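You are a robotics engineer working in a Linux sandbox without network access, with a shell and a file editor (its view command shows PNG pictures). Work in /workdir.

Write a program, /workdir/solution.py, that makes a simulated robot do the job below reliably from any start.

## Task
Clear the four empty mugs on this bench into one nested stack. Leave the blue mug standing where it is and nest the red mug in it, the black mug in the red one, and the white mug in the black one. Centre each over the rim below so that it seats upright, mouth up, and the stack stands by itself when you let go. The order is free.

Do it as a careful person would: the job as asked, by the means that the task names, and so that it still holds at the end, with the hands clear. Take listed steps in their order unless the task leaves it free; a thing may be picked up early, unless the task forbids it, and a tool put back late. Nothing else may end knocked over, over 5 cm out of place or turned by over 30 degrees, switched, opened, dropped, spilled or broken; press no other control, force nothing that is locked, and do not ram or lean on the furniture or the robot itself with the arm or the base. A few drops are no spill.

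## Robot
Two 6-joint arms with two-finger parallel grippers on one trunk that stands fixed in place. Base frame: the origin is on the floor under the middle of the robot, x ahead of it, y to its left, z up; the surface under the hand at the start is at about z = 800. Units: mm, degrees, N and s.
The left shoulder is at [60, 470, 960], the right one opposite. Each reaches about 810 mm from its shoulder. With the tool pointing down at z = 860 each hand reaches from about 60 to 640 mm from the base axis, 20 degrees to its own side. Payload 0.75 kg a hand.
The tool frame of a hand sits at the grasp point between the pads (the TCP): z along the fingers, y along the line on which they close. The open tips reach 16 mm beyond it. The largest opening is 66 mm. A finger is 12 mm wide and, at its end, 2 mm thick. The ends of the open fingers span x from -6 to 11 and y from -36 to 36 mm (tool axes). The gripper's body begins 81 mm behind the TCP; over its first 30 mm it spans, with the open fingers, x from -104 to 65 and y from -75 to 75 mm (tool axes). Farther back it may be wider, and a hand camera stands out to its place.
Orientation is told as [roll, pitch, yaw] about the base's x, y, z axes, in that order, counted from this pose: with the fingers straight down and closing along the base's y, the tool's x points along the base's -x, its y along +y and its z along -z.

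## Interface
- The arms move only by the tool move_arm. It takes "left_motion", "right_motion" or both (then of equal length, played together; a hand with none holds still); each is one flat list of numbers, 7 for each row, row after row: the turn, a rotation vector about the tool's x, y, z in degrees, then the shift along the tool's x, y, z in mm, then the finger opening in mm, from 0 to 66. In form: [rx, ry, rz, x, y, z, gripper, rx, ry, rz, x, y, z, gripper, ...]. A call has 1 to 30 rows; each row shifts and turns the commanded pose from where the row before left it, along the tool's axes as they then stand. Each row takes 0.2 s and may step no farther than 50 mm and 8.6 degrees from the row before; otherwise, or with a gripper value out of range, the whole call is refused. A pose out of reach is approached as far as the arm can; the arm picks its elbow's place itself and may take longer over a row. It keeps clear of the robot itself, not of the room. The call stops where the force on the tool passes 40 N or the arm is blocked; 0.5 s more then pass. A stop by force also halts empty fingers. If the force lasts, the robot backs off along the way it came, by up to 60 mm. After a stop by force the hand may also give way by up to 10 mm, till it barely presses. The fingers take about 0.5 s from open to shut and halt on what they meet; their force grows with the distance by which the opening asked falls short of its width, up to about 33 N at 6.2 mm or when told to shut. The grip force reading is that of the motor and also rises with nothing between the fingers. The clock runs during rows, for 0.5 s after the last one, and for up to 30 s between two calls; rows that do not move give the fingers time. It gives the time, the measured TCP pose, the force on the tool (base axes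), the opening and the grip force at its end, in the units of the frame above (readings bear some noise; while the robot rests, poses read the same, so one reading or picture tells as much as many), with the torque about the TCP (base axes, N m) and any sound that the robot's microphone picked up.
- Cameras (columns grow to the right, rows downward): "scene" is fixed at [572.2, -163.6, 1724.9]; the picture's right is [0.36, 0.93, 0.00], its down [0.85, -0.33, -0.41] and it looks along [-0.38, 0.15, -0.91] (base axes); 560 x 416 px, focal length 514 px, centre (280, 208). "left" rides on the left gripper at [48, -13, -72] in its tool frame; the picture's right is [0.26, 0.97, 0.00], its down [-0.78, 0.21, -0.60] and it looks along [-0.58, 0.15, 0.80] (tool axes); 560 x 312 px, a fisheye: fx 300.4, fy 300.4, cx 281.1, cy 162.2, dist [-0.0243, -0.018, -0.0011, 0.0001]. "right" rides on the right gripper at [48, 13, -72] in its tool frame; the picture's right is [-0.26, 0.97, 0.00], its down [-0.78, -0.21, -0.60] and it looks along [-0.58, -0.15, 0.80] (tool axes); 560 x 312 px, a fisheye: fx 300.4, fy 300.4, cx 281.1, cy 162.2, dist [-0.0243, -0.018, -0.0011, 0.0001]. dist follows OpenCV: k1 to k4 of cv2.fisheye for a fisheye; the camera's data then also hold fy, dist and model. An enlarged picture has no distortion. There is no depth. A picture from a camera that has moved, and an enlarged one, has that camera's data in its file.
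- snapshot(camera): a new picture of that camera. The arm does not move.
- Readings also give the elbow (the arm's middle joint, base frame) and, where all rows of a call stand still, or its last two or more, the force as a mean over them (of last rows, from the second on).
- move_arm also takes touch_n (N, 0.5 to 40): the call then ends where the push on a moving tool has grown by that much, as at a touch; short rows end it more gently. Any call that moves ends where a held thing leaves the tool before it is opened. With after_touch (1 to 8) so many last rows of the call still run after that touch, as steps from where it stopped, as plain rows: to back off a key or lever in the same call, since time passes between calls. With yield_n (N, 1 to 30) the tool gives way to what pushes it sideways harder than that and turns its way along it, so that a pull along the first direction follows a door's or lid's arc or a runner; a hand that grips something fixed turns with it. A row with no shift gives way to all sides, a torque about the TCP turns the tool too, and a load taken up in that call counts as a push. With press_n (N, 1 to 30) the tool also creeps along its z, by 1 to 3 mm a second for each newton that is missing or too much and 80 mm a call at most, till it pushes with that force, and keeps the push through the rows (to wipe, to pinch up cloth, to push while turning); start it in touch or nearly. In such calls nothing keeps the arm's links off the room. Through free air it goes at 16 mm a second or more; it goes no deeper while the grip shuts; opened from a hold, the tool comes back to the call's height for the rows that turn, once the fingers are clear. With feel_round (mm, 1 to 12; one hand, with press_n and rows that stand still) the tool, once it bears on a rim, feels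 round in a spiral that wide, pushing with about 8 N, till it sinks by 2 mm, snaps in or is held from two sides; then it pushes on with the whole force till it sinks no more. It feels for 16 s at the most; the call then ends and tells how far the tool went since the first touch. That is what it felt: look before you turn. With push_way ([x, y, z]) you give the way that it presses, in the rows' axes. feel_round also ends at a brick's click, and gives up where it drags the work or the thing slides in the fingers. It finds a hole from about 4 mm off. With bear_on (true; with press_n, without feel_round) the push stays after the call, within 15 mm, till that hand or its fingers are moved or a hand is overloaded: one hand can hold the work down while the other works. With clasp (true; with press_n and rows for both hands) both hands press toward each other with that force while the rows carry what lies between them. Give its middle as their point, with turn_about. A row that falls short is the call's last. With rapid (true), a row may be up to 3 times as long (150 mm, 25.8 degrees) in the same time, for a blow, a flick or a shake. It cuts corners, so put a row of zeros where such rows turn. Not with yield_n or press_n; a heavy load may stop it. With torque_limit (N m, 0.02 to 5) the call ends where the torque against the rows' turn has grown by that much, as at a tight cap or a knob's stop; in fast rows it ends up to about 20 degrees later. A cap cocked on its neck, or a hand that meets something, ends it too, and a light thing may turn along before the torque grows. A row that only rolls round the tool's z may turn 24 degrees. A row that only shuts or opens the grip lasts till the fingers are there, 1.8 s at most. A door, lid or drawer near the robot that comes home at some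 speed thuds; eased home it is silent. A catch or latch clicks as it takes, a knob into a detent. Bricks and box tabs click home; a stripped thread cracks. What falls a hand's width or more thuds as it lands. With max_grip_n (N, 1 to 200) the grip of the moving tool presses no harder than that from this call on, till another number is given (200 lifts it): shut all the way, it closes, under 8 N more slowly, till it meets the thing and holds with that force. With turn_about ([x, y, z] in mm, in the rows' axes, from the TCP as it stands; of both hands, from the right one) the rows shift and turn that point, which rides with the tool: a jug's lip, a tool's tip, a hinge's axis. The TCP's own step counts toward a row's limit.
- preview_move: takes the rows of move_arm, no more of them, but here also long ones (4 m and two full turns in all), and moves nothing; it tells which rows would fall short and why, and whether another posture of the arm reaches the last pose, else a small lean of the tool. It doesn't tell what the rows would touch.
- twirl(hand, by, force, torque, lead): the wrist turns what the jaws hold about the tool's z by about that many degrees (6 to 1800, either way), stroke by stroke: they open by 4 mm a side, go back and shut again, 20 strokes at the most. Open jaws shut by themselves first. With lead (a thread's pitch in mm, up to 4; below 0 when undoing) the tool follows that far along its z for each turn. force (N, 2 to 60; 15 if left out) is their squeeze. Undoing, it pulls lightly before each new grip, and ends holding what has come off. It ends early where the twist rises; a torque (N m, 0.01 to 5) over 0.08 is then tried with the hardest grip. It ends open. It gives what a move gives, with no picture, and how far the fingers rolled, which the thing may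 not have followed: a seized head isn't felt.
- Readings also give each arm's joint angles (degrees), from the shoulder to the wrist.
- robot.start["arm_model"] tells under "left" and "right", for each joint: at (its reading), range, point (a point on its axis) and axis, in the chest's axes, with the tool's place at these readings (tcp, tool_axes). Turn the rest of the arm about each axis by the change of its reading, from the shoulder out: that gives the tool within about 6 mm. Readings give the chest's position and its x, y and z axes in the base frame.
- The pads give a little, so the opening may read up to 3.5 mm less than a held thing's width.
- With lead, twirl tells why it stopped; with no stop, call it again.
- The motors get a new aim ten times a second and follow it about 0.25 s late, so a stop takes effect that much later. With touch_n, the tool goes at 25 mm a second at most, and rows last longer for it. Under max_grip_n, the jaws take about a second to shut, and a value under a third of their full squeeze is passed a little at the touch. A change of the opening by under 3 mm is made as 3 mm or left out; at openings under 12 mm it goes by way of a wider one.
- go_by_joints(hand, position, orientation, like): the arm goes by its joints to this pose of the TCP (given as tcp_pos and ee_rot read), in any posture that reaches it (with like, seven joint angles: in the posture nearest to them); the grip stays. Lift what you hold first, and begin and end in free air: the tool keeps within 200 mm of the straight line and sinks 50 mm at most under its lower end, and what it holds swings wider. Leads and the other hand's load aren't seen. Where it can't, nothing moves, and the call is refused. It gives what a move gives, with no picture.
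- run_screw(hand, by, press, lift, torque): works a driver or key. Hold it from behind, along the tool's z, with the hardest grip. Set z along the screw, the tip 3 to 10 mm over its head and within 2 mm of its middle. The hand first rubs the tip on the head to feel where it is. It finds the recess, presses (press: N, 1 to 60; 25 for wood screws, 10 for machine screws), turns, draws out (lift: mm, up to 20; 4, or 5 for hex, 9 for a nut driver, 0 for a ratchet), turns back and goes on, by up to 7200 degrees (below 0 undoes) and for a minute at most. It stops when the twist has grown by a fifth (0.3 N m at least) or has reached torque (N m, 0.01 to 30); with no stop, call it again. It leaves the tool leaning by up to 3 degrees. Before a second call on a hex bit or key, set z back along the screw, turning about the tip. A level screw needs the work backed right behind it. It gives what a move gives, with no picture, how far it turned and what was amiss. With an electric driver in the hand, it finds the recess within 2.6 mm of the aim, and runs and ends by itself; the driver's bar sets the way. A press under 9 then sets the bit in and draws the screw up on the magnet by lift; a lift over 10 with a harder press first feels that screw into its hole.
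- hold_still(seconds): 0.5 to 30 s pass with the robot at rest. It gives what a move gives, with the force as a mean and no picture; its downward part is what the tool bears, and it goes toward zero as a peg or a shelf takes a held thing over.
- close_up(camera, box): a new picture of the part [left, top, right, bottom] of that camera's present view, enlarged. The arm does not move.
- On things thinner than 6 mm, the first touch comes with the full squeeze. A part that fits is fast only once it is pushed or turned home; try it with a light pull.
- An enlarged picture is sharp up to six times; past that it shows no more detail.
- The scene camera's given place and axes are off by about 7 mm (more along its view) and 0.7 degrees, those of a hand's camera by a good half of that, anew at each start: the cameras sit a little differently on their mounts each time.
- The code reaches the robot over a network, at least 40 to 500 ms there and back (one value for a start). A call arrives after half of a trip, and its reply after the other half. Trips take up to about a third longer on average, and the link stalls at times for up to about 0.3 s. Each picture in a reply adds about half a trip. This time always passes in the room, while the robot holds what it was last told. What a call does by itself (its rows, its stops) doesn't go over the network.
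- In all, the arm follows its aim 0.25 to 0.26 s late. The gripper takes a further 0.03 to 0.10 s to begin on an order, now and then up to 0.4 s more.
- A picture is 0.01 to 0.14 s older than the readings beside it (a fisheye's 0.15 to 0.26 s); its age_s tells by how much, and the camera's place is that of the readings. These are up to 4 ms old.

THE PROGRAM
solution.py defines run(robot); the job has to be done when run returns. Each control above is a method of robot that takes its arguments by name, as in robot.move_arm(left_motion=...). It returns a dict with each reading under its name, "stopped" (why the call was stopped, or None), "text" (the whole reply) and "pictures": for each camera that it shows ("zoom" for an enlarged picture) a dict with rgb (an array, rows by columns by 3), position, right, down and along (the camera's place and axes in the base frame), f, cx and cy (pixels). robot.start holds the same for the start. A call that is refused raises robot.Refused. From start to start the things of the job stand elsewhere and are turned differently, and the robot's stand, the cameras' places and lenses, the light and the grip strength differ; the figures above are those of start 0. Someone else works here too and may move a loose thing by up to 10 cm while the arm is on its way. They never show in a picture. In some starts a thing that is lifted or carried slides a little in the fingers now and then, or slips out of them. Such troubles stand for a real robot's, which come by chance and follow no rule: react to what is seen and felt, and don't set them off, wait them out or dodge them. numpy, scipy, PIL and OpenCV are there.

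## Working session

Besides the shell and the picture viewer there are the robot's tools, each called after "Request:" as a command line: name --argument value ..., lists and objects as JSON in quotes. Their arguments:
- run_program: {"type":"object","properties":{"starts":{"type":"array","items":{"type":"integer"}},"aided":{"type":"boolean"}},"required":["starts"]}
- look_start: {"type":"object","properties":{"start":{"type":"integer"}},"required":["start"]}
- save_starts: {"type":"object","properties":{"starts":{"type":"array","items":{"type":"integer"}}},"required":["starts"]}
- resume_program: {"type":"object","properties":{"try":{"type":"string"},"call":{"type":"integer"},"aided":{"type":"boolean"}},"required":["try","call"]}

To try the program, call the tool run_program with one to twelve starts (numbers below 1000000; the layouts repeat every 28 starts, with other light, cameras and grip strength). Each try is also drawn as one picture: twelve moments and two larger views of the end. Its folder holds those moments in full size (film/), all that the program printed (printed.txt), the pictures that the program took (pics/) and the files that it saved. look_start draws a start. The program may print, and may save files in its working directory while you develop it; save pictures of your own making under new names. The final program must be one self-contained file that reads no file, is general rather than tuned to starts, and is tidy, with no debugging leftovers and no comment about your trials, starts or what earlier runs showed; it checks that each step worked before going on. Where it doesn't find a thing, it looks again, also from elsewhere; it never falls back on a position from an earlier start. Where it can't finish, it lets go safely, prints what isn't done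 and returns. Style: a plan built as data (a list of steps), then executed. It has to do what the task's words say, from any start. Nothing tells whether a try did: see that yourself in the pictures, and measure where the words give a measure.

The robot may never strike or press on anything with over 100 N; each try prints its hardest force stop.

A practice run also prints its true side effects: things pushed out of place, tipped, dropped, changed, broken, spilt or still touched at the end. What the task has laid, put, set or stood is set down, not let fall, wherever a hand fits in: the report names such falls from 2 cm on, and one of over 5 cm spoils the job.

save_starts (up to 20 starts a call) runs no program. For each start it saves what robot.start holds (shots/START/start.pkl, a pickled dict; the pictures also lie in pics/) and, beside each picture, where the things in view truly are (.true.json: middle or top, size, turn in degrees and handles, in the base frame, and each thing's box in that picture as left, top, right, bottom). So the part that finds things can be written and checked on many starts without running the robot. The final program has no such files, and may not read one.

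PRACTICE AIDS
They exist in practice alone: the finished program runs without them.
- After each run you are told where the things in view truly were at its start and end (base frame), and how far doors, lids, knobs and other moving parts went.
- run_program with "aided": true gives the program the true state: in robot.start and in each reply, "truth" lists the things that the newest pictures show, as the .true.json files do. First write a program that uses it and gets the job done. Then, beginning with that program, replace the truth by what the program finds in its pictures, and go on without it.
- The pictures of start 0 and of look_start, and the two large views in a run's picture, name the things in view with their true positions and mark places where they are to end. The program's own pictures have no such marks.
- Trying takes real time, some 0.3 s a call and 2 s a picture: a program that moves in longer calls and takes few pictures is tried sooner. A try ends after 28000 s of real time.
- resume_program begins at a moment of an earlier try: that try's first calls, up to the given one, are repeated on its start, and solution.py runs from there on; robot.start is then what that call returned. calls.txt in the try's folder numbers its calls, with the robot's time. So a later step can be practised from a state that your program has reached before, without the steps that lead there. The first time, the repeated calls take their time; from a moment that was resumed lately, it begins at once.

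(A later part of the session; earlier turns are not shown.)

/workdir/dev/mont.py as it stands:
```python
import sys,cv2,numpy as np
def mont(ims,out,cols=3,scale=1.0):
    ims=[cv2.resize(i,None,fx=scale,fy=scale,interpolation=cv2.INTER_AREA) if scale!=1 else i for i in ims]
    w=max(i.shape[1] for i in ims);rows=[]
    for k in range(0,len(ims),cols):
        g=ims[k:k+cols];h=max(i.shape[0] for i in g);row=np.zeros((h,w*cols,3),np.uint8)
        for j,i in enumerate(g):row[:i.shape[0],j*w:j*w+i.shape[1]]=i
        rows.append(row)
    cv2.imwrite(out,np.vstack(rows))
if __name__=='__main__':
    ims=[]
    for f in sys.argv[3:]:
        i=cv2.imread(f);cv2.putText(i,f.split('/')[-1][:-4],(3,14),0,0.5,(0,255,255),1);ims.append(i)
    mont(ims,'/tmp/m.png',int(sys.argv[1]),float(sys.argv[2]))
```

```bash
cd /workdir; cat parts/15_mugs.py parts/20_arm.py
```

```text
def colour_of(view, rim):
    """The colour of the glaze round a rim, judged against the pale lining beside it."""
    rim = fit_rim(view, rim, white=False, tilt_doubt=1.0)
    radial = spokes(rim.axis, 72)
    facing = radial @ unit(view.eye - rim.centre)

    def ring(offset, where):
        pixels = view.project(rim.centre + (GLAZE_RADIUS + offset) * radial[where])
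        return np.median(view.sample(view.rgb, pixels), axis=0) + 1.0

    flanks = np.abs(facing) < 0.3
    lining = ring(-1.4, flanks)
    red, green, blue = ring(1.0, facing > -0.1) / lining
    if red > 1.7 * green:
        return "red"
    if blue > 1.4 * red:
        return "blue"
    if facing.max() > 0.6:
        wall = rim.centre + GLAZE_RADIUS * radial[facing > 0.6 * facing.max()] - 30 * rim.axis
        shade = np.median(view.sample(view.pale, view.project(wall))) / lining.min()
        return "white" if shade > 0.1 else "black"
    hollow = ring(-6.5, flanks).min()
    broad_lip = ring(-3.3, flanks).min() - hollow > 0.4 * (lining.min() - hollow)
    return "white" if broad_lip else "black"


def find_rim(view, guess, colour, spread, tilt=10.0, least=0.45):
    """The best seen rim of a mug of this colour near a guess, or None."""
    if view is None:
        return None
    rims = [fit_rim(view, g, colour == "white") for g in rim_guesses(view, guess, spread, tilt)]
    for rim in sorted(rims, key=lambda r: -r.seen):
        if rim.seen >= least and colour_of(view, rim) == colour:
            return rim
    return None


def handle_azimuth(view, rim):
    """The direction in which both edges of the handle's arch show, seen from above."""
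    turns = np.arange(0.0, 360.0, 2.0)
    tipped = turn_onto(UP, rim.axis)
    out, aside = (level(turns + by)[:, None] @ tipped.T for by in (0, 90))
    arch = rim.centre + HANDLE_ARCH[:, :1] * out - HANDLE_ARCH[:, 1:] * rim.axis
    along = unit(np.gradient(arch, axis=1))
    across = unit(np.cross(along, view.eye - arch))
    sideways = np.sum(across * aside, axis=-1, keepdims=True)
    half_width = np.sqrt(4.5 ** 2 + (7.0 ** 2 - 4.5 ** 2) * sideways ** 2)
    shade = np.log(cv2.GaussianBlur(view.rgb, (0, 0), 0.8) + 15)

    def edge(sign):
        offsets = np.arange(-2.4, 2.5, 0.6)[:, None, None, None]
        strip = view.sample(shade, view.project(arch + sign * (half_width + offsets) * across))
        step = np.linalg.norm(strip[2:] - strip[:-2], axis=-1).max(axis=0)
        return (step / (step + 0.25)).mean(axis=1)

    return float(turns[np.argmax(gaussian_filter1d(edge(1) * edge(-1), 1.0, mode="wrap"))])


def ring_places(view, heights):
    """Middles of level pale rings at these heights over the bench, the clearest first."""
    cell = 2.0
    xs, ys = np.arange(170, 700, cell), np.arange(-560, 560, cell)
    around = np.stack(np.meshgrid(*[np.arange(-23, 24) * cell] * 2, indexing="ij"), axis=-1)
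    radius = np.linalg.norm(around, axis=-1, keepdims=True) + 1e-6
    kernel = -around / radius * np.exp(-0.5 * ((radius - GLAZE_RADIUS - 1) / 1.2) ** 2)
    kernel /= np.linalg.norm(kernel, axis=-1).sum()
    found = []
    for height in heights:
        grid = np.stack([*np.meshgrid(xs, ys, indexing="ij"), np.full((len(xs), len(ys)), height)],
                        axis=-1)
        pixels = view.project(grid)
        plan = cv2.GaussianBlur(np.sqrt(view.sample(view.pale, pixels)), (0, 0), 0.6)
        slope = np.stack(np.gradient(plan), axis=-1) * view.shows(pixels)[..., None]
        slope /= np.linalg.norm(slope, axis=-1, keepdims=True) + 0.4
        score = sum(cv2.filter2D(slope[..., k], -1, kernel[..., k]) for k in (0, 1))
        for i, j in zip(*np.nonzero((score == maximum_filter(score, 15)) & (score > 0.17))):
            found.append((score[i, j], grid[i, j]))
    places = []
    for _, place in sorted(found, key=lambda f: -f[0]):
        if all(np.linalg.norm(view.project(place) - view.project(p)) > 35 * view.scale(p)
               for p in places):
            places.append(place)
    return places[:8]


# ---------------------------------------------------------------- arms

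OPEN = 66.0
TOOL_DOWN = np.diag([-1.0, 1.0, -1.0])
# Waist, shoulder, elbow, forearm roll, wrist pitch, wrist roll.  The limits keep off the end
# stops, off the stretched elbow and off the straight wrist.
JOINT_LOW = np.array([-120.0, -75.0, 30.0, -120.0, 14.0, -165.0])
JOINT_HIGH = np.array([120.0, 64.0, 155.0, 120.0, 120.0, 165.0])
# How far a command must lead a joint before friction lets it move up or down: first guesses.
LEAD_UP = np.array([0.2, 0.6, 0.2, 0.3, 0.3, 0.3])
LEAD_DOWN = np.array([-0.2, -0.9, -0.9, -0.3, -0.3, -0.3])
JOINT_NEAR = np.array([0.03, 0.04, 0.05, 0.15, 0.12, 0.2])
# The gripper as balls in the tool's frame; a finger's y counts from the face of its pad.
FINGER_BALLS = [(1, 2, 9, 7), (2, 6, -12, 11), (3, 14, -38, 18), (0, 22, -66, 24)]
HAND_BALLS = [(0, -50, -105, 30), (0, 0, -105, 30), (0, 50, -105, 30), (-75, 0, -102, 34),
              (0, 0, -145, 38), (0, 0, -195, 40)]


@dataclass
class Pose:
    """Place and axes of a tool; both may hold a whole batch."""
    place: np.ndarray
    axes: np.ndarray

    def shifted(self, by):
        return Pose(self.place + by, self.axes)

    def carry(self, points):
        """Points given in the tool's frame, in the base frame."""
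        return self.place[..., None, :] + points @ np.swapaxes(self.axes, -1, -2)

    def __getitem__(self, index):
        return Pose(self.place[index], self.axes[index])


def between(a, b, step, turn):
    """Even steps from pose a up to pose b, none longer than `step` or `turn`."""
    swing = Rotation.from_matrix(a.axes.T @ b.axes).as_rotvec()
    count = math.ceil(max(np.linalg.norm(b.place - a.place) / step,
                          np.degrees(np.linalg.norm(swing)) / turn, 1.0))
    return [Pose(a.place + share * (b.place - a.place),
                 a.axes @ Rotation.from_rotvec(share * swing).as_matrix())
            for share in np.linspace(0, 1, count + 1)[1:]]


class Arm:
    """Kinematics of one arm, and moves that make up for the friction in its joints."""

    def __init__(self, robot, side):
        self.robot, self.side = robot, side
        start = robot.start
        model = start["arm_model"][side]
        shoulder, elbow, wrist = (np.array(model["point"][i]) for i in (1, 3, 5))
        self.shoulder = shoulder + start["chest position"]
        self.upper, self.fore, self.hand = (
            np.linalg.norm(b - a) for a, b in itertools.pairwise(
                (shoulder, elbow, wrist, np.array(model["tcp"]))))
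        self.bend = angle_between(UP, elbow - shoulder) * np.sign(
            np.cross(UP, elbow - shoulder) @ model["axis"][1]) - model["at"][1]
        self.read(start)
        self.command = self.pose
        self.opening = OPEN
        self.load = np.zeros((0, 4))            # balls round what it holds, in the tool's frame
        self.lead = {1: LEAD_UP.copy(), -1: LEAD_DOWN.copy()}
        camera = View(start["pictures"][side])
        self.camera = Pose(self.pose.axes.T @ (camera.eye - self.pose.place),
                           self.pose.axes.T @ camera.axes.T)

    def read(self, reply):
        turn = Rotation.from_euler("xyz", reply[f"{self.side}_ee_rot"], degrees=True)
        self.pose = Pose(np.array(reply[f"{self.side}_tcp_pos"], float),
                         turn.as_matrix() @ TOOL_DOWN)
        self.joints = self.solve(self.pose)
        self.width = reply[f"{self.side}_width"]

    def links(self, joints):
        """Elbow, wrist and tool pose for joint angles."""
        waist, lift, fold, roll, pitch, twist = np.moveaxis(joints, -1, 0)
        base = spin(2, waist)
        fore = base @ spin(1, lift + fold)
        axes = fore @ spin(2, roll) @ spin(1, pitch) @ spin(2, twist)
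        elbow = self.shoulder + self.upper * (base @ spin(1, lift + self.bend))[..., 2]
        wrist = elbow + self.fore * fore[..., 2]
        return elbow, wrist, Pose(wrist + self.hand * axes[..., 2], axes)

    def tool(self, joints):
        return self.links(joints)[2]

    def balls(self, joints, opening=None):
        """Balls (x, y, z, radius) that cover the fingers, the hand, the forearm and the load."""
        elbow, wrist, tool = self.links(joints)
        half = (self.opening if opening is None else opening) / 2
        fingers = [[x, sign * (half + y), z, r] for x, y, z, r in FINGER_BALLS for sign in (1, -1)]
        hand = np.vstack([fingers, HAND_BALLS, [*self.camera.place, 20.0], self.load])
        forearm = np.stack([wrist + t * (elbow - wrist) for t in (0.2, 0.45, 0.7, 1.0)], axis=-2)
        centres = np.concatenate([tool.carry(hand[:, :3]), forearm], axis=-2)
        radii = np.concatenate([hand[:, 3], [38.0, 38.0, 38.0, 50.0]])
        return np.concatenate([centres, np.broadcast_to(radii[:, None], centres[..., :1].shape)],
                              axis=-1)

    def solve(self, pose):
        """Joint angles for a tool pose; out of reach the elbow comes out straight."""
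        x, y, z = np.moveaxis(pose.place - self.hand * pose.axes[..., 2] - self.shoulder, -1, 0)
        cosine = (x * x + y * y + z * z - self.upper ** 2 - self.fore ** 2) / (
            2 * self.upper * self.fore)
        knee = np.arccos(np.clip(cosine, -1, 1))
        waist = np.degrees(np.arctan2(y, x))
        lift = np.degrees(np.arctan2(np.hypot(x, y), z) - np.arctan2(
            self.fore * np.sin(knee), self.upper + self.fore * np.cos(knee))) - self.bend
        fold = np.degrees(knee) + self.bend
        m = np.swapaxes(spin(2, waist) @ spin(1, lift + fold), -1, -2) @ pose.axes
        wrist = np.degrees([np.arctan2(m[..., 1, 2], m[..., 0, 2]),
                            np.arccos(np.clip(m[..., 2, 2], -1, 1)),
                            np.arctan2(m[..., 2, 1], -m[..., 2, 0])])
        return np.stack([waist, lift, fold, *wrist], axis=-1)

    def follow(self, poses):
        """Send the command through the poses, one row each unless a step is too long for that."""
        stops = [self.command]
        for pose in poses:
            stops += between(stops[-1], pose, 45.0, 8.0)
        rows = [[*Rotation.from_matrix(a.axes.T @ b.axes).as_rotvec(degrees=True),
                 *(a.axes.T @ (b.place - a.place)), self.opening]
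                for a, b in itertools.pairwise(stops)]
        for first in range(0, len(rows), 30):
            motion = [float(v) for row in rows[first:first + 30] for v in row]
            reply = self.robot.move_arm(**{f"{self.side}_motion": motion})
            self.read(reply)
            if reply["stopped"]:
                self.command = self.pose
                raise Setback(f"the {self.side} arm was stopped: {reply['stopped']}")
            self.command = stops[min(first + 30, len(rows))]

    def trace(self, path):
        """Take the joints along a path, leading each by its friction, and learn that lead."""
        before = anchor = self.joints
        lead = self.solve(self.command) - before
        way, commands = np.zeros(6), []
        for joints in path:
            due = np.abs(joints - anchor) > JOINT_NEAR
            way = np.where(due, np.sign(joints - anchor), way)
            anchor = np.where(due, joints, anchor)
            lead = np.select([way > 0, way < 0], [self.lead[1], self.lead[-1]], lead)
            commands.append(np.where(way != 0, joints, anchor) + lead)
        self.follow([self.tool(q) for q in commands + commands[-1:]])
        stuck = (np.abs(self.joints - before) < JOINT_NEAR / 2) & (
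            way * (path[-1] - self.joints) > JOINT_NEAR)
        for sign in (1, -1):
            learnt = np.clip(commands[-1] - self.joints + 0.1 * sign * stuck, -2.5, 2.5)
            self.lead[sign] = np.where(way == sign, learnt, self.lead[sign])

    def travel(self, waypoints, pace=30.0):
        """Move smoothly through joint waypoints, at most `pace` mm a row."""
        corners = np.array([self.joints, *waypoints])
        path = np.concatenate([corners[:1]] + [np.linspace(a, b, 41)[1:]
                                               for a, b in itertools.pairwise(corners)])
        tools = self.tool(path)
        turns = Rotation.from_matrix(tools.axes)
        effort = np.max([np.linalg.norm(np.diff(tools.place, axis=0), axis=1) / pace,
                         np.degrees((turns[:-1].inv() * turns[1:]).magnitude()) / (0.2 * pace),
                         np.abs(np.diff(path, axis=0)).max(axis=1) / (0.3 * pace)], axis=0)
        done = np.concatenate([[0.0], np.cumsum(effort + 1e-9)])
        count = math.ceil(done[-1]) + 3
        speed = np.minimum(np.minimum(np.arange(1, count + 1), np.arange(count, 0, -1)), 4)
        marks = np.cumsum(speed) / speed.sum() * done[-1]
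        self.trace(np.stack([np.interp(marks, done, column) for column in path.T], axis=1))

    def glide(self, target, pace=8.0):
        """Move the tool along a straight line."""
        self.trace([self.solve(pose) for pose in between(self.pose, target, pace, 2.0)])

    def settle(self, target, near=0.6, tries=5, pace=8.0):
        """Glide to a pose until the readings agree with it; returns the distance left."""
        for _ in range(tries):
            self.glide(target, pace)
            turn = Rotation.from_matrix(self.pose.axes.T @ target.axes).magnitude()
            left = np.linalg.norm(target.place - self.pose.place)
            if left < near and math.degrees(turn) < 0.7 * near:
                break
        return left

    def grip(self, opening):
        self.opening = opening
        self.follow([self.command] * 4)

    def look(self):
        return View(self.robot.snapshot(camera=self.side)["pictures"][self.side])

    def aimed(self, target, azimuth, dip, distance, roll):
        """Tool pose that puts the target in the middle of this hand's picture."""
        camera = spin(2, azimuth) @ spin(1, 90.0 + dip) @ spin(2, 90.0 + roll)
        axes = camera @ self.camera.axes.T
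        place = target - np.asarray(distance)[..., None] * camera[..., 2] - axes @ self.camera.place
        return Pose(place, axes)


def close_up(robot, camera, view, points, margin):
    """An enlarged picture of the points, with a margin in mm round them; None if out of view."""
    points = np.atleast_2d(points)
    pixels, border = view.project(points), margin * view.scale(points.mean(axis=0))
    if not view.shows(pixels).all():
        return None
    low = np.maximum(pixels.min(axis=0) - border, 0)
    high = np.minimum(pixels.max(axis=0) + border, view.pale.shape[::-1])
    reply = robot.close_up(camera=camera, box=[float(v) for v in (*low, *high)])
    return View(reply["pictures"]["zoom"])
```

```bash
cd /workdir; cat parts/30_plan.py dev/hook.py dev/vt.py; cat /tmp/t7.py
```

```text
# ---------------------------------------------------------------- planning

GRIP_DEPTH = 12.0                               # of the pads' middle below the rim
GRIP_OPENING = 36.0
LEANS = (15.0, 25.0, 35.0, 45.0)                # the hand leans back to reach far and high
HEADINGS = np.arange(-150.0, 151.0, 10.0)
LOOK_BACK, LOOK_UP = 20.0, 58.0                 # the last look at a mug is from here
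LIFT = 50.0
HOVER = 45.0                                    # gap over the stack at the end of the carry


@dataclass
class Mug:
    rim: Rim
    handle: float

    def balls(self):
        """Balls round the handle."""
        root = self.rim.centre + 57 * level(self.handle)
        return np.array([[*(root - depth * UP), 20.0] for depth in (28, 55)])


@dataclass
class Grasp:
    """A pinch on the rim: by which arm, leaning how far, on which side of the mug."""
    arm: Arm
    lean: float
    side: int

    def pose(self, centre, heading):
        axes = spin(2, heading) @ spin(1, -self.lean) @ TOOL_DOWN
        return Pose(centre + self.side * WALL_RADIUS * axes[..., 1] - GRIP_DEPTH * UP
                    + 2.0 * level(heading), axes)

    def look_pose(self, centre, heading):
        return self.pose(centre, heading).shifted(LOOK_UP * UP - LOOK_BACK * level(heading))

    def held_rim(self, tool):
        """Where the rim is if it sits in the fingers as meant."""
        meant = self.pose(np.zeros(3), 0.0)
        turn = tool.axes @ meant.axes.T
        return Rim(tool.place - turn @ meant.place, turn @ UP)

    def load(self, handle):
        """Balls round the held mug in the tool's frame; `handle` counts from the heading."""
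        foot = [[*(28 * u - 83 * UP), 12.0] for u in spokes(UP, 6)]
        balls = np.vstack([[0, 0, -45, 42], foot, Mug(Rim(np.zeros(3), UP), handle).balls()])
        meant = self.pose(np.zeros(3), 0.0)
        balls[:, :3] = (balls[:, :3] - meant.place) @ meant.axes
        return balls


def gap_between(balls, others):
    """The least gap from each set of balls to another set."""
    apart = np.linalg.norm(balls[..., :, None, :3] - others[:, :3], axis=-1)
    return (apart - balls[..., 3:] - others[:, 3]).min(axis=(-1, -2))


def room(balls, mugs):
    """The least gap from each set of balls to the mugs and the bench."""
    gap = (balls[..., 2] - balls[..., 3] - BENCH).min(axis=-1)
    for mug in mugs:
        out = np.linalg.norm(balls[..., :2] - mug.rim.centre[:2], axis=-1) - MUG_RADIUS
        over = balls[..., 2] - mug.rim.centre[2]
        body = np.hypot(np.maximum(out, 0), np.maximum(over, 0)) + np.minimum(
            np.maximum(out, over), 0)
        gap = np.min([gap, (body - balls[..., 3]).min(axis=-1),
                      gap_between(balls, mug.balls())], axis=0)
    return gap


def strain(joints):
    """Cost of a posture: it grows toward the joints' limits and is infinite beyond them."""
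    spare = np.minimum(joints - JOINT_LOW, JOINT_HIGH - joints)
    cost = 3 * np.exp(-np.maximum(spare, 0) / [10, 10, 18, 20, 10, 15]).sum(axis=-1)
    return np.where(spare.min(axis=-1) > 0, cost, np.inf)


def crowding(gap, least):
    """Cost of a gap: it grows as the gap shrinks and is infinite below the least."""
    return np.where(gap > least, 3 * np.exp(-np.maximum(gap - least, 0) / 12), np.inf)


def reach_costs(grasp, poses, mugs):
    """For each heading, the cost of the worst of these tool poses."""
    joints = np.array([grasp.arm.solve(pose) for pose in poses])
    gap = room(grasp.arm.balls(joints, GRIP_OPENING), mugs)
    return (strain(joints) + crowding(gap, 8.0)).max(axis=0)


def pick_costs(grasp, mug, others):
    pose = grasp.pose(mug.rim.centre, HEADINGS)
    poses = [pose, pose.shifted(LIFT * UP), grasp.look_pose(mug.rim.centre, HEADINGS)]
    off_handle = np.abs(wrap(HEADINGS + 90 * grasp.side - mug.handle))
    return reach_costs(grasp, poses, others) + crowding(off_handle, 50.0) / 2


def place_costs(grasp, centre, others):
    pose = grasp.pose(centre, HEADINGS)
    return reach_costs(grasp, [pose, pose.shifted((HOVER + 15) * UP)], others)


def hidden_share(eyes, points, balls):
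    """For each eye, the share of the points that the balls hide from it."""
    rays = points - eyes[:, None]
    length = np.linalg.norm(rays, axis=-1, keepdims=True)
    to_ball = balls[..., :3] - eyes[:, None]
    along = np.clip((rays / length) @ np.swapaxes(to_ball, -1, -2), 0, length)
    miss = np.sum(to_ball ** 2, axis=-1)[:, None] - 2 * along * (
        (rays / length) @ np.swapaxes(to_ball, -1, -2)) + along ** 2
    return np.any(miss < (0.85 * balls[..., None, :, 3]) ** 2, axis=-1).mean(axis=1)


def watch_posture(watcher, grasp, heading, centre, mugs):
    """Cost and joints of the best posture from which to watch a rim come down to `centre`."""
    azimuth, dip, distance, roll = (v.ravel() for v in np.meshgrid(
        np.arange(-165.0, 180.0, 15.0), (38.0, 45.0, 52.0), (250.0, 290.0, 330.0),
        np.arange(-150.0, 151.0, 30.0)))
    joints = watcher.solve(watcher.aimed(centre - 20 * UP, azimuth, dip, distance, roll))
    cost = strain(joints) / 2 + np.abs(dip - 45) / 15 + (distance - 250) / 80 + np.abs(roll) / 200
    joints, cost = joints[np.isfinite(cost)], cost[np.isfinite(cost)]
    if not len(cost):
        return np.inf, None
    balls = watcher.balls(joints)
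    eyes = watcher.tool(joints).carry(watcher.camera.place[None])[:, 0]
    seat = grasp.pose(centre, heading)
    holder = [grasp.arm.balls(grasp.arm.solve(seat.shifted(rise * UP)), GRIP_OPENING)
              for rise in (0, HOVER + 20)]
    cost += crowding(gap_between(balls, np.vstack(holder)), 35.0) + crowding(room(balls, mugs), 40.0)
    rim = centre + GLAZE_RADIUS * spokes(UP, 36)
    fingers = 2 * len(FINGER_BALLS)
    cost += 20 * hidden_share(eyes, rim, holder[0][:fingers + len(HAND_BALLS)])
    cost += 10 * hidden_share(eyes, np.vstack([rim, rim - PITCH * UP]), balls[:, :fingers])
    return cost.min(), joints[np.argmin(cost)]


def plan_placing(grasp, watcher, centre, mugs):
    """Cost, heading and watching posture for bringing a held rim to `centre`."""
    costs = place_costs(grasp, centre, mugs)
    best = np.inf, None, None
    for k in np.argsort(costs)[:5]:
        if costs[k] < best[0]:
            cost, posture = watch_posture(watcher, grasp, HEADINGS[k], centre, mugs)
            if costs[k] + cost < best[0]:
                best = costs[k] + cost, HEADINGS[k], posture
    return best


def plan_grasp(arms, mug, others, centre):
    """The best grasp and heading that take a mug to `centre`, or None."""
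    best = np.inf, None
    for (arm, watcher), lean, side in itertools.product((arms, arms[::-1]), LEANS, (1, -1)):
        grasp = Grasp(arm, lean, side)
        costs = pick_costs(grasp, mug, others) + lean / 15
        if costs.min() < best[0]:
            total = costs.min() + plan_placing(grasp, watcher, centre, others)[0]
            if total < best[0]:
                best = total, (grasp, HEADINGS[np.argmin(costs)])
    return best[1]


def plan_route(arm, goal, mugs, other_arm):
    """Joint waypoints to a posture, clear of the mugs and the other arm; a load stays upright."""
    rng = np.random.default_rng(0)
    count = 250
    a, b = arm.pose, arm.tool(goal)
    share = np.sort(rng.uniform(0, 1, (count, 2)), axis=1)[..., None]
    detour = rng.uniform([-130, -130, 0], [90, 130, 230], (count, 1, 3)) * rng.uniform(
        0, 1, (count, 1, 1)) + rng.normal(0, 15, (count, 2, 3)) * [1, 1, 0]
    swing = Rotation.from_matrix(a.axes.T @ b.axes).as_rotvec()
    axes = a.axes @ Rotation.from_rotvec((share * swing).reshape(-1, 3)).as_matrix()
    vias = arm.solve(Pose(a.place + share * (b.place - a.place) + detour, axes.reshape(-1, 2, 3, 3)))
    direct = np.linspace(arm.joints, goal, 4)[1:3]
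    vias = np.concatenate([direct[None], vias[np.isfinite(strain(vias)).all(axis=1)],
                           direct + rng.normal(0, [15, 15, 15, 0, 0, 0], (count // 5, 1, 6))])
    ends = [np.broadcast_to(q, (len(vias), 1, 6)) for q in (arm.joints, goal)]
    corners = np.concatenate([ends[0], vias, ends[1]], axis=1)
    path = np.concatenate([np.linspace(corners[:, k], corners[:, k + 1], 10, axis=1)
                           for k in range(3)], axis=1)
    balls = arm.balls(path)
    gap = np.minimum(room(balls, mugs), gap_between(balls, other_arm.balls(other_arm.joints)))
    tools = arm.tool(path)
    # Near its ends a path may be as tight as they are.
    from_ends = np.linalg.norm(tools.place[:, :, None] - tools.place[:, None, [0, -1]], axis=-1)
    wanted = np.minimum((gap[:, None, [0, -1]] + 0.25 * from_ends).min(axis=-1), 55.0)
    short = (wanted - gap).max(axis=1)
    cost = np.abs(np.diff(path, axis=1)).max(axis=2).sum(axis=1) + 8 * np.maximum(short, 0)
    outside = np.maximum(JOINT_LOW - vias, vias - JOINT_HIGH).max(axis=(1, 2))
    cost += 20 * np.maximum(outside, 0)
    if len(arm.load):
        upright = tools.axes @ (a.axes.T @ UP) @ UP
        cost += 4 * np.degrees(np.arccos(np.clip(upright.min(axis=1), -1, 1)))
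    best = np.argmin(cost)
    if short[best] > 25:
        raise Setback(f"there is no clear way for the {arm.side} arm")
    return list(corners[best, 1:])



# ===== dev hook
import pickle as _pk, sys as _sys
np.set_printoptions(precision=2,suppress=True,linewidth=200)
class _Rec:
    def __init__(s,robot):
        s._r=robot;s.start=robot.start;s.Refused=robot.Refused;s.log=[('start',{},robot.start)];s.truth=robot.start.get('truth')
    def note(s,tag,**kw): s.log.append(('note:'+tag,kw,None))
    def __getattr__(s,name):
        def call(**kw):
            r=getattr(s._r,name)(**kw)
            if r.get('truth'): s.truth=r['truth']
            s.log.append((name,kw,{k:v for k,v in r.items()}));return r
        return call
    def mugs(s):
        return [(np.array(t['centre'])-19*level(t['yaw'])+[0,0,47.6],t['yaw'],t['tilt']) for t in s.truth if t['name']=='mug']
_run=run
def run(robot):
    global REC
    REC=_Rec(robot)
    try: _run(REC)
    finally:
        for n,k,r in REC.log:
            if r:
                for p in r.get('pictures',{}).values():
                    p['jpg']=cv2.imencode('.png',p.pop('rgb'))[1]
        _pk.dump(REC.log,open('log.pkl','wb'))
import sys,pickle,time,glob,json
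sys.path.insert(0,'/workdir/dev')
exec(''.join(open(f).read() for f in sorted(glob.glob('/workdir/parts/*.py'))))
from mont import mont
np.set_printoptions(precision=2,suppress=True,linewidth=200)
def draw(view,rims,white=None,im=None,col=(0,255,0)):
    if im is None: im=np.ascontiguousarray(view.rgb[:,:,::-1].astype(np.uint8))
    for i,r in enumerate(rims):
        if r is None: continue
        p=view.project(lip_edges(view,r.centre,r.axis,spokes(r.axis,48),bool(white and white[i]))[0])
        for x,y in p:
            if abs(x)<5000 and abs(y)<5000: cv2.circle(im,(int(x*16),int(y*16)),14,col,-1,cv2.LINE_AA,4)
    return im
def truth_rims(things):
    out=[]
    for t in things:
        if t['name']=='mug':
            out.append((np.array(t['centre'])-19*level(t['yaw'])+[0,0,47.6],t['yaw'],t['tilt']))
    return out
def load(run):
    log=pickle.load(open(run+'/log.pkl','rb'))
    for n,k,r in log:
        if r:
            for p in r.get('pictures',{}).values():
                if 'jpg' in p: p['rgb']=cv2.imdecode(p.pop('jpg'),1)
    return log
exec(open('/workdir/dev/vt.py').read())
class Fake:
    def __init__(s,st): s.start=st
C=['red','blue','black','white']
for s in range(int(sys.argv[1]),int(sys.argv[2])):
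    st=pickle.load(open(f'/workdir/shots/{s}/start.pkl','rb'));arms=[Arm(Fake(st),x) for x in('left','right')]
    T=truth_rims(json.load(open(f'/workdir/shots/{s}/pics/000_scene.true.json'))['things'])
    mugs={c:Mug(Rim(t[0],UP),t[1]) for c,t in zip(C,T)};o='';t0=time.time()
    for below,c in itertools.pairwise(ORDER):
        m=mugs.pop(c);ctr=mugs[below].rim.centre+PITCH*UP;oth=list(mugs.values())
        r=plan_grasp(arms,m,oth,ctr)
        if r is None: o+=' | NONE';h=h2=0
        else:
            g,h=r;w=arms[arms[0] is g.arm];cost,h2,post=plan_placing(g,w,ctr,oth)
            eye=w.tool(post).carry(w.camera.place[None])[0];hs=hidden_share(eye[None],ctr+38*spokes(UP,36),g.arm.balls(g.arm.solve(g.pose(ctr,h2)),36)[:14])[0]
            o+=' | %s l%d s%+d h%4d>%4d c%.1f/%.1f hid%.2f d%d'%(g.arm.side[0],g.lean,g.side,h,h2,pick_costs(g,m,oth).min(),cost,hs,np.linalg.norm(eye-ctr))
        mugs[c]=Mug(Rim(ctr,UP),m.handle+h2-h)
    print(s,o,'%.1fs'%(time.time()-t0))
```

View /workdir/start0/pics/000_scene.png

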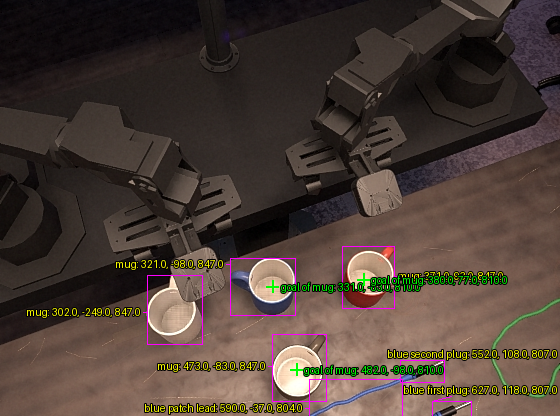

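```bash
cd /workdir; tail -n 75 solution.py | head -60; ls runs runs/006*0; cat shots/0/pics/000_scene.true.json | head -c 2500; echo; python3 /tmp/t7.py 0 28
```

```text
    def look(self):
        return View(self.robot.snapshot(camera=self.side)["pictures"][self.side])

    def aimed(self, target, azimuth, dip, distance, roll):
        """Tool pose that puts the target in the middle of this hand's picture."""
        camera = spin(2, azimuth) @ spin(1, 90.0 + dip) @ spin(2, 90.0 + roll)
        axes = camera @ self.camera.axes.T
        place = target - np.asarray(distance)[..., None] * camera[..., 2] - axes @ self.camera.place
        return Pose(place, axes)


def close_up(robot, camera, view, points, margin):
    """An enlarged picture of the points, with a margin in mm round them; None if out of view."""
    points = np.atleast_2d(points)
    pixels, border = view.project(points), margin * view.scale(points.mean(axis=0))
    if not view.shows(pixels).all():
        return None
    low = np.maximum(pixels.min(axis=0) - border, 0)
    high = np.minimum(pixels.max(axis=0) + border, view.pale.shape[::-1])
    reply = robot.close_up(camera=camera, box=[float(v) for v in (*low, *high)])
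    return View(reply["pictures"]["zoom"])


def run(robot):
    rng=np.random.default_rng(int(robot.start['left_tcp_pos'][1]*10))
    arms={s:Arm(robot,s) for s in ('left','right')}
    for s,a in arms.items():
        sg=1 if s=='left' else -1
        print(a.upper,a.fore,a.hand,a.bend,a.joints,robot.start[s+'_joint angles'])
        a.travel([a.solve(Pose(np.array([250,sg*520,1120.]),spin(2,0)@spin(1,-20)@TOOL_DOWN))],45)
    v=View(robot.snapshot(camera='scene')['pictures']['scene'])
    M=robot.mugs()
    for i,m in enumerate(M):
        robot.note('scene',i=i,truth=m);close_up(robot,'scene',v,m[0]-[0,0,20],95)
    for s,idx in (('left',(0,2)),('right',(3,1))):
        a=arms[s]
        for i in idx:
            for k in range(100):
                az=azimuth_of(M[i][0]-a.shoulder)+rng.uniform(-30,30)
                q=a.solve(a.aimed(M[i][0],az,rng.uniform(30,45),rng.uniform(220,280),rng.uniform(-20,20)))
                if np.all((q>JOINT_LOW)&(q<JOINT_HIGH)) and a.tool(q).place[0]>200:break
            else: continue
            a.travel([q],45)
            v=a.look()
            for j,m in enumerate(M):
                if np.linalg.norm(m[0]-v.eye)<380:
                    robot.note('hand',i=j,truth=m);close_up(robot,s,v,m[0],75)
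        a.travel([a.solve(Pose(np.array([250,a.shoulder[1]*1.1,1120.]),spin(1,-20)@TOOL_DOWN))],45)

# ===== dev hook
import pickle as _pk, sys as _sys
np.set_printoptions(precision=2,suppress=True,linewidth=200)
class _Rec:
    def __init__(s,robot):
        s._r=robot;s.start=robot.start;s.Refused=robot.Refused;s.log=[('start',{},robot.start)];s.truth=robot.start.get('truth')
    def note(s,tag,**kw): s.log.append(('note:'+tag,kw,None))
    def __getattr__(s,name):
        def call(**kw):
            r=getattr(s._r,name)(**kw)
            if r.get('truth'): s.truth=r['truth']
runs:
003_start0
004_start0
005_start0
006_start1
006_start16
006_start24
006_start26
006_start3
006_start5
006_start6
006_start9
{"time_s": 0.0, "things": [{"name": "mug", "centre": [371.0, 93.0, 847.0], "size": [116.0, 78.0, 95.0], "yaw": 118.0, "tilt": 0, "foot_top_z": [800.0, 895.0], "handles": [[346.0, 140.0, 855.0]], "box": [342, 246, 394, 308]}, {"name": "mug", "centre": [321.0, -98.0, 847.0], "size": [116.0, 78.0, 95.0], "yaw": -125.0, "tilt": 0, "foot_top_z": [800.0, 895.0], "handles": [[290.0, -141.0, 855.0]], "box": [230, 258, 295, 315]}, {"name": "mug", "centre": [473.0, -83.0, 847.0], "size": [116.0, 78.0, 95.0], "yaw": 122.0, "tilt": 0, "foot_top_z": [800.0, 895.0], "handles": [[444.0, -37.0, 855.0]], "box": [272, 334, 326, 401]}, {"name": "mug", "centre": [302.0, -249.0, 847.0], "size": [116.0, 78.0, 95.0], "yaw": 161.0, "tilt": 0, "foot_top_z": [800.0, 895.0], "handles": [[251.0, -231.0, 855.0]], "box": [147, 275, 202, 344]}, {"name": "blue second plug", "centre": [552.0, 108.0, 807.0], "size": [14.0, 14.0, 81.0], "yaw": 0.0, "tilt": 90, "foot_top_z": [800.0, 814.0], "box": [400, 360, 444, 382]}, {"name": "rehearsal cassette", "centre": [557.0, -250.0, 805.0], "size": [100.0, 64.0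, 11.0], "yaw": -89.0, "tilt": 0, "foot_top_z": [800.0, 811.0]}, {"name": "blue patch lead", "centre": [590.0, -37.0, 804.0], "corners": [[552.0, 67.0, 807.0], [558.0, -119.0, 803.0], [608.0, -128.0, 803.0], [627.0, 77.0, 807.0]], "top_z": 807.0, "box": [309, 379, 402, 416]}, {"name": "session bench purple drawer", "centre": [406.0, -80.0, 678.0], "handles": [[217.0, -80.0, 700.0]], "moves": "slides", "axis": [-1.0, 0.0, 0.0], "now": 0.0, "shut_open": [0.0, 340.0]}, {"name": "old drive", "centre": [607.0, -410.0, 873.0], "size": [102.0, 26.0, 147.0], "yaw": -90.0, "tilt": 0, "foot_top_z": [800.0, 947.0]}, {"name": "blue first plug", "centre": [627.0, 118.0, 807.0], "size": [14.0, 14.0, 81.0], "yaw": 0.0, "tilt": 90, "foot_top_z": [800.0, 814.0], "box": [432, 401, 471, 416]}]}
0  | r l25 s-1 h  30>  70 c1.2/3.3 hid0.11 d236 | r l15 s-1 h  20>  20 c0.5/4.1 hid0.11 d238 | r l35 s-1 h 130>  50 c0.6/4.0 hid0.11 d236 5.4s
1  | l l25 s+1 h-110> -40 c0.3/3.4 hid0.11 d236 | l l35 s+1 h   0> -50 c0.7/3.4 hid0.11 d236 | r l45 s+1 h 130>  80 c0.6/4.6 hid0.14 d236 3.7s
2  | l l15 s+1 h  50> -40 c0.5/4.0 hid0.11 d238 | r l35 s-1 h  30>  50 c1.4/3.9 hid0.11 d236 | r l45 s-1 h -40>  50 c0.5/5.7 hid0.11 d236 4.1s
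3  | l l35 s+1 h-110> -50 c0.3/3.4 hid0.11 d236 | r l35 s-1 h  80>  50 c1.7/3.2 hid0.11 d236 | r l35 s-1 h 150>  50 c1.1/4.1 hid0.11 d236 5.5s
4  | l l15 s+1 h-130> -50 c0.4/3.5 hid0.11 d238 | l l25 s+1 h -80> -40 c2.0/3.4 hid0.11 d236 | NONE 4.2s
5  | l l15 s+1 h-100> -40 c0.2/3.8 hid0.11 d238 | l l35 s+1 h -30> -50 c1.2/3.3 hid0.11 d236 | r l45 s-1 h 120>  50 c0.5/4.1 hid0.11 d236 5.2s
6  | r l15 s-1 h  30>  50 c1.0/3.6 hid0.11 d238 | r l25 s-1 h  50>  40 c0.7/3.5 hid0.11 d236 | r l25 s-1 h  70>  40 c0.6/4.6 hid0.11 d238 3.0s
7  | l l15 s+1 h  70> -50 c0.9/3.6 hid0.11 d238 | l l25 s+1 h -70> -40 c0.7/3.6 hid0.11 d236 | NONE 2.9s
8  | l l35 s+1 h-100> -50 c0.8/3.4 hid0.11 d236 | l l45 s+1 h  30> -50 c0.5/3.6 hid0.11 d236 | r l45 s-1 h 140>  50 c0.8/4.1 hid0.11 d236 3.9s
9  | l l25 s+1 h-130> -40 c0.3/4.0 hid0.11 d276 | r l25 s-1 h  20>  40 c0.5/3.4 hid0.11 d236 | r l35 s-1 h 120>  50 c0.7/3.7 hid0.11 d236 6.8s
10  | l l15 s-1 h-120>-130 c0.3/3.6 hid0.11 d238 | l l15 s+1 h -10> -20 c0.8/3.7 hid0.11 d238 | NONE 3.2s
11  | l l35 s+1 h-100> -50 c0.4/3.6 hid0.11 d236 | l l45 s-1 h -90> -80 c0.5/4.1 hid0.11 d238 | r l45 s-1 h  90>  50 c0.5/4.7 hid0.11 d236 2.8s
12  | l l25 s+1 h  30> -40 c0.3/3.8 hid0.11 d276 | r l25 s-1 h  60>  40 c0.8/3.4 hid0.11 d236 | r l35 s-1 h 140>  50 c0.9/3.9 hid0.11 d236 5.5s
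13  | l l25 s+1 h -80> -40 c0.3/3.5 hid0.11 d276 | l l35 s+1 h -10> -50 c0.8/3.4 hid0.11 d236 | r l35 s-1 h 110>  50 c0.8/4.2 hid0.11 d236 5.8s
14  | l l25 s+1 h  50> -40 c0.4/3.7 hid0.11 d276 | r l15 s-1 h   0>  40 c0.6/3.9 hid0.11 d238 | r l35 s-1 h 110>  50 c0.4/3.7 hid0.11 d236 6.0s
15  | l l25 s+1 h -70> -40 c0.4/3.7 hid0.11 d236 | r l35 s-1 h  60>  50 c1.8/3.5 hid0.11 d236 | r l45 s+1 h 120>  80 c0.6/4.6 hid0.14 d236 4.4s
16  | l l45 s+1 h-120> -50 c0.6/4.9 hid0.11 d236 | r l35 s-1 h  30>  50 c1.4/3.5 hid0.11 d236 | r l35 s-1 h -70>  50 c0.9/4.5 hid0.11 d238 2.1s
17  | l l35 s+1 h-100> -50 c0.3/3.5 hid0.11 d236 | l l45 s+1 h -80> -50 c0.7/3.5 hid0.11 d236 | r l25 s-1 h -20>  40 c0.8/4.7 hid0.11 d236 4.7s
18  | l l25 s+1 h-100> -40 c0.4/4.0 hid0.11 d276 | l l45 s+1 h -80> -50 c1.0/3.4 hid0.11 d236 | r l45 s-1 h 110>  50 c0.5/3.9 hid0.11 d236 5.8s
19  | l l25 s+1 h  60> -40 c0.5/3.5 hid0.11 d276 | l l35 s+1 h -60> -50 c0.9/3.5 hid0.11 d236 | r l45 s+1 h 120>  80 c0.5/3.7 hid0.14 d236 6.0s
20  | l l35 s+1 h  30> -50 c0.4/3.3 hid0.11 d236 | r l15 s-1 h  10>  40 c0.4/4.0 hid0.11 d238 | r l35 s-1 h 110>  50 c0.4/3.8 hid0.11 d236 5.7s
21  | l l35 s+1 h -90> -50 c0.3/3.5 hid0.11 d236 | l l45 s+1 h -10> -50 c1.1/3.7 hid0.11 d236 | r l45 s-1 h  90>  50 c0.5/3.9 hid0.11 d236 3.7s
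22  | l l25 s+1 h-140> -40 c0.4/3.5 hid0.11 d276 | r l25 s-1 h  60>  40 c0.6/3.5 hid0.11 d236 | r l35 s-1 h 100>  50 c0.3/4.2 hid0.11 d236 5.3s
23  | l l25 s+1 h  60> -40 c0.8/3.5 hid0.11 d276 | r l25 s-1 h  30>  40 c0.8/3.7 hid0.11 d236 | r l45 s-1 h 100>  70 c0.4/3.8 hid0.11 d236 5.4s
24  | l l25 s+1 h-120> -40 c0.4/3.7 hid0.11 d276 | l l45 s-1 h-120>-100 c0.4/3.4 hid0.11 d236 | r l35 s-1 h 110>  50 c0.4/4.2 hid0.11 d236 4.6s
25  | l l25 s+1 h-120> -40 c0.3/3.7 hid0.11 d236 | r l35 s-1 h  70>  50 c1.5/3.3 hid0.11 d236 | r l45 s-1 h 100>  50 c0.5/4.0 hid0.11 d236 4.8s
26  | r l15 s+1 h 100> 120 c0.6/4.1 hid0.14 d276 | r l25 s-1 h  30>  40 c0.7/3.4 hid0.11 d236 | r l25 s-1 h 110>  40 c0.5/4.3 hid0.11 d236 5.6s
27  | l l15 s+1 h  60> -50 c1.0/3.6 hid0.11 d238 | r l35 s-1 h  10>  50 c0.7/4.0 hid0.11 d236 | NONE 3.6sls: cannot access 'runs/006*0': No such file or directory
```

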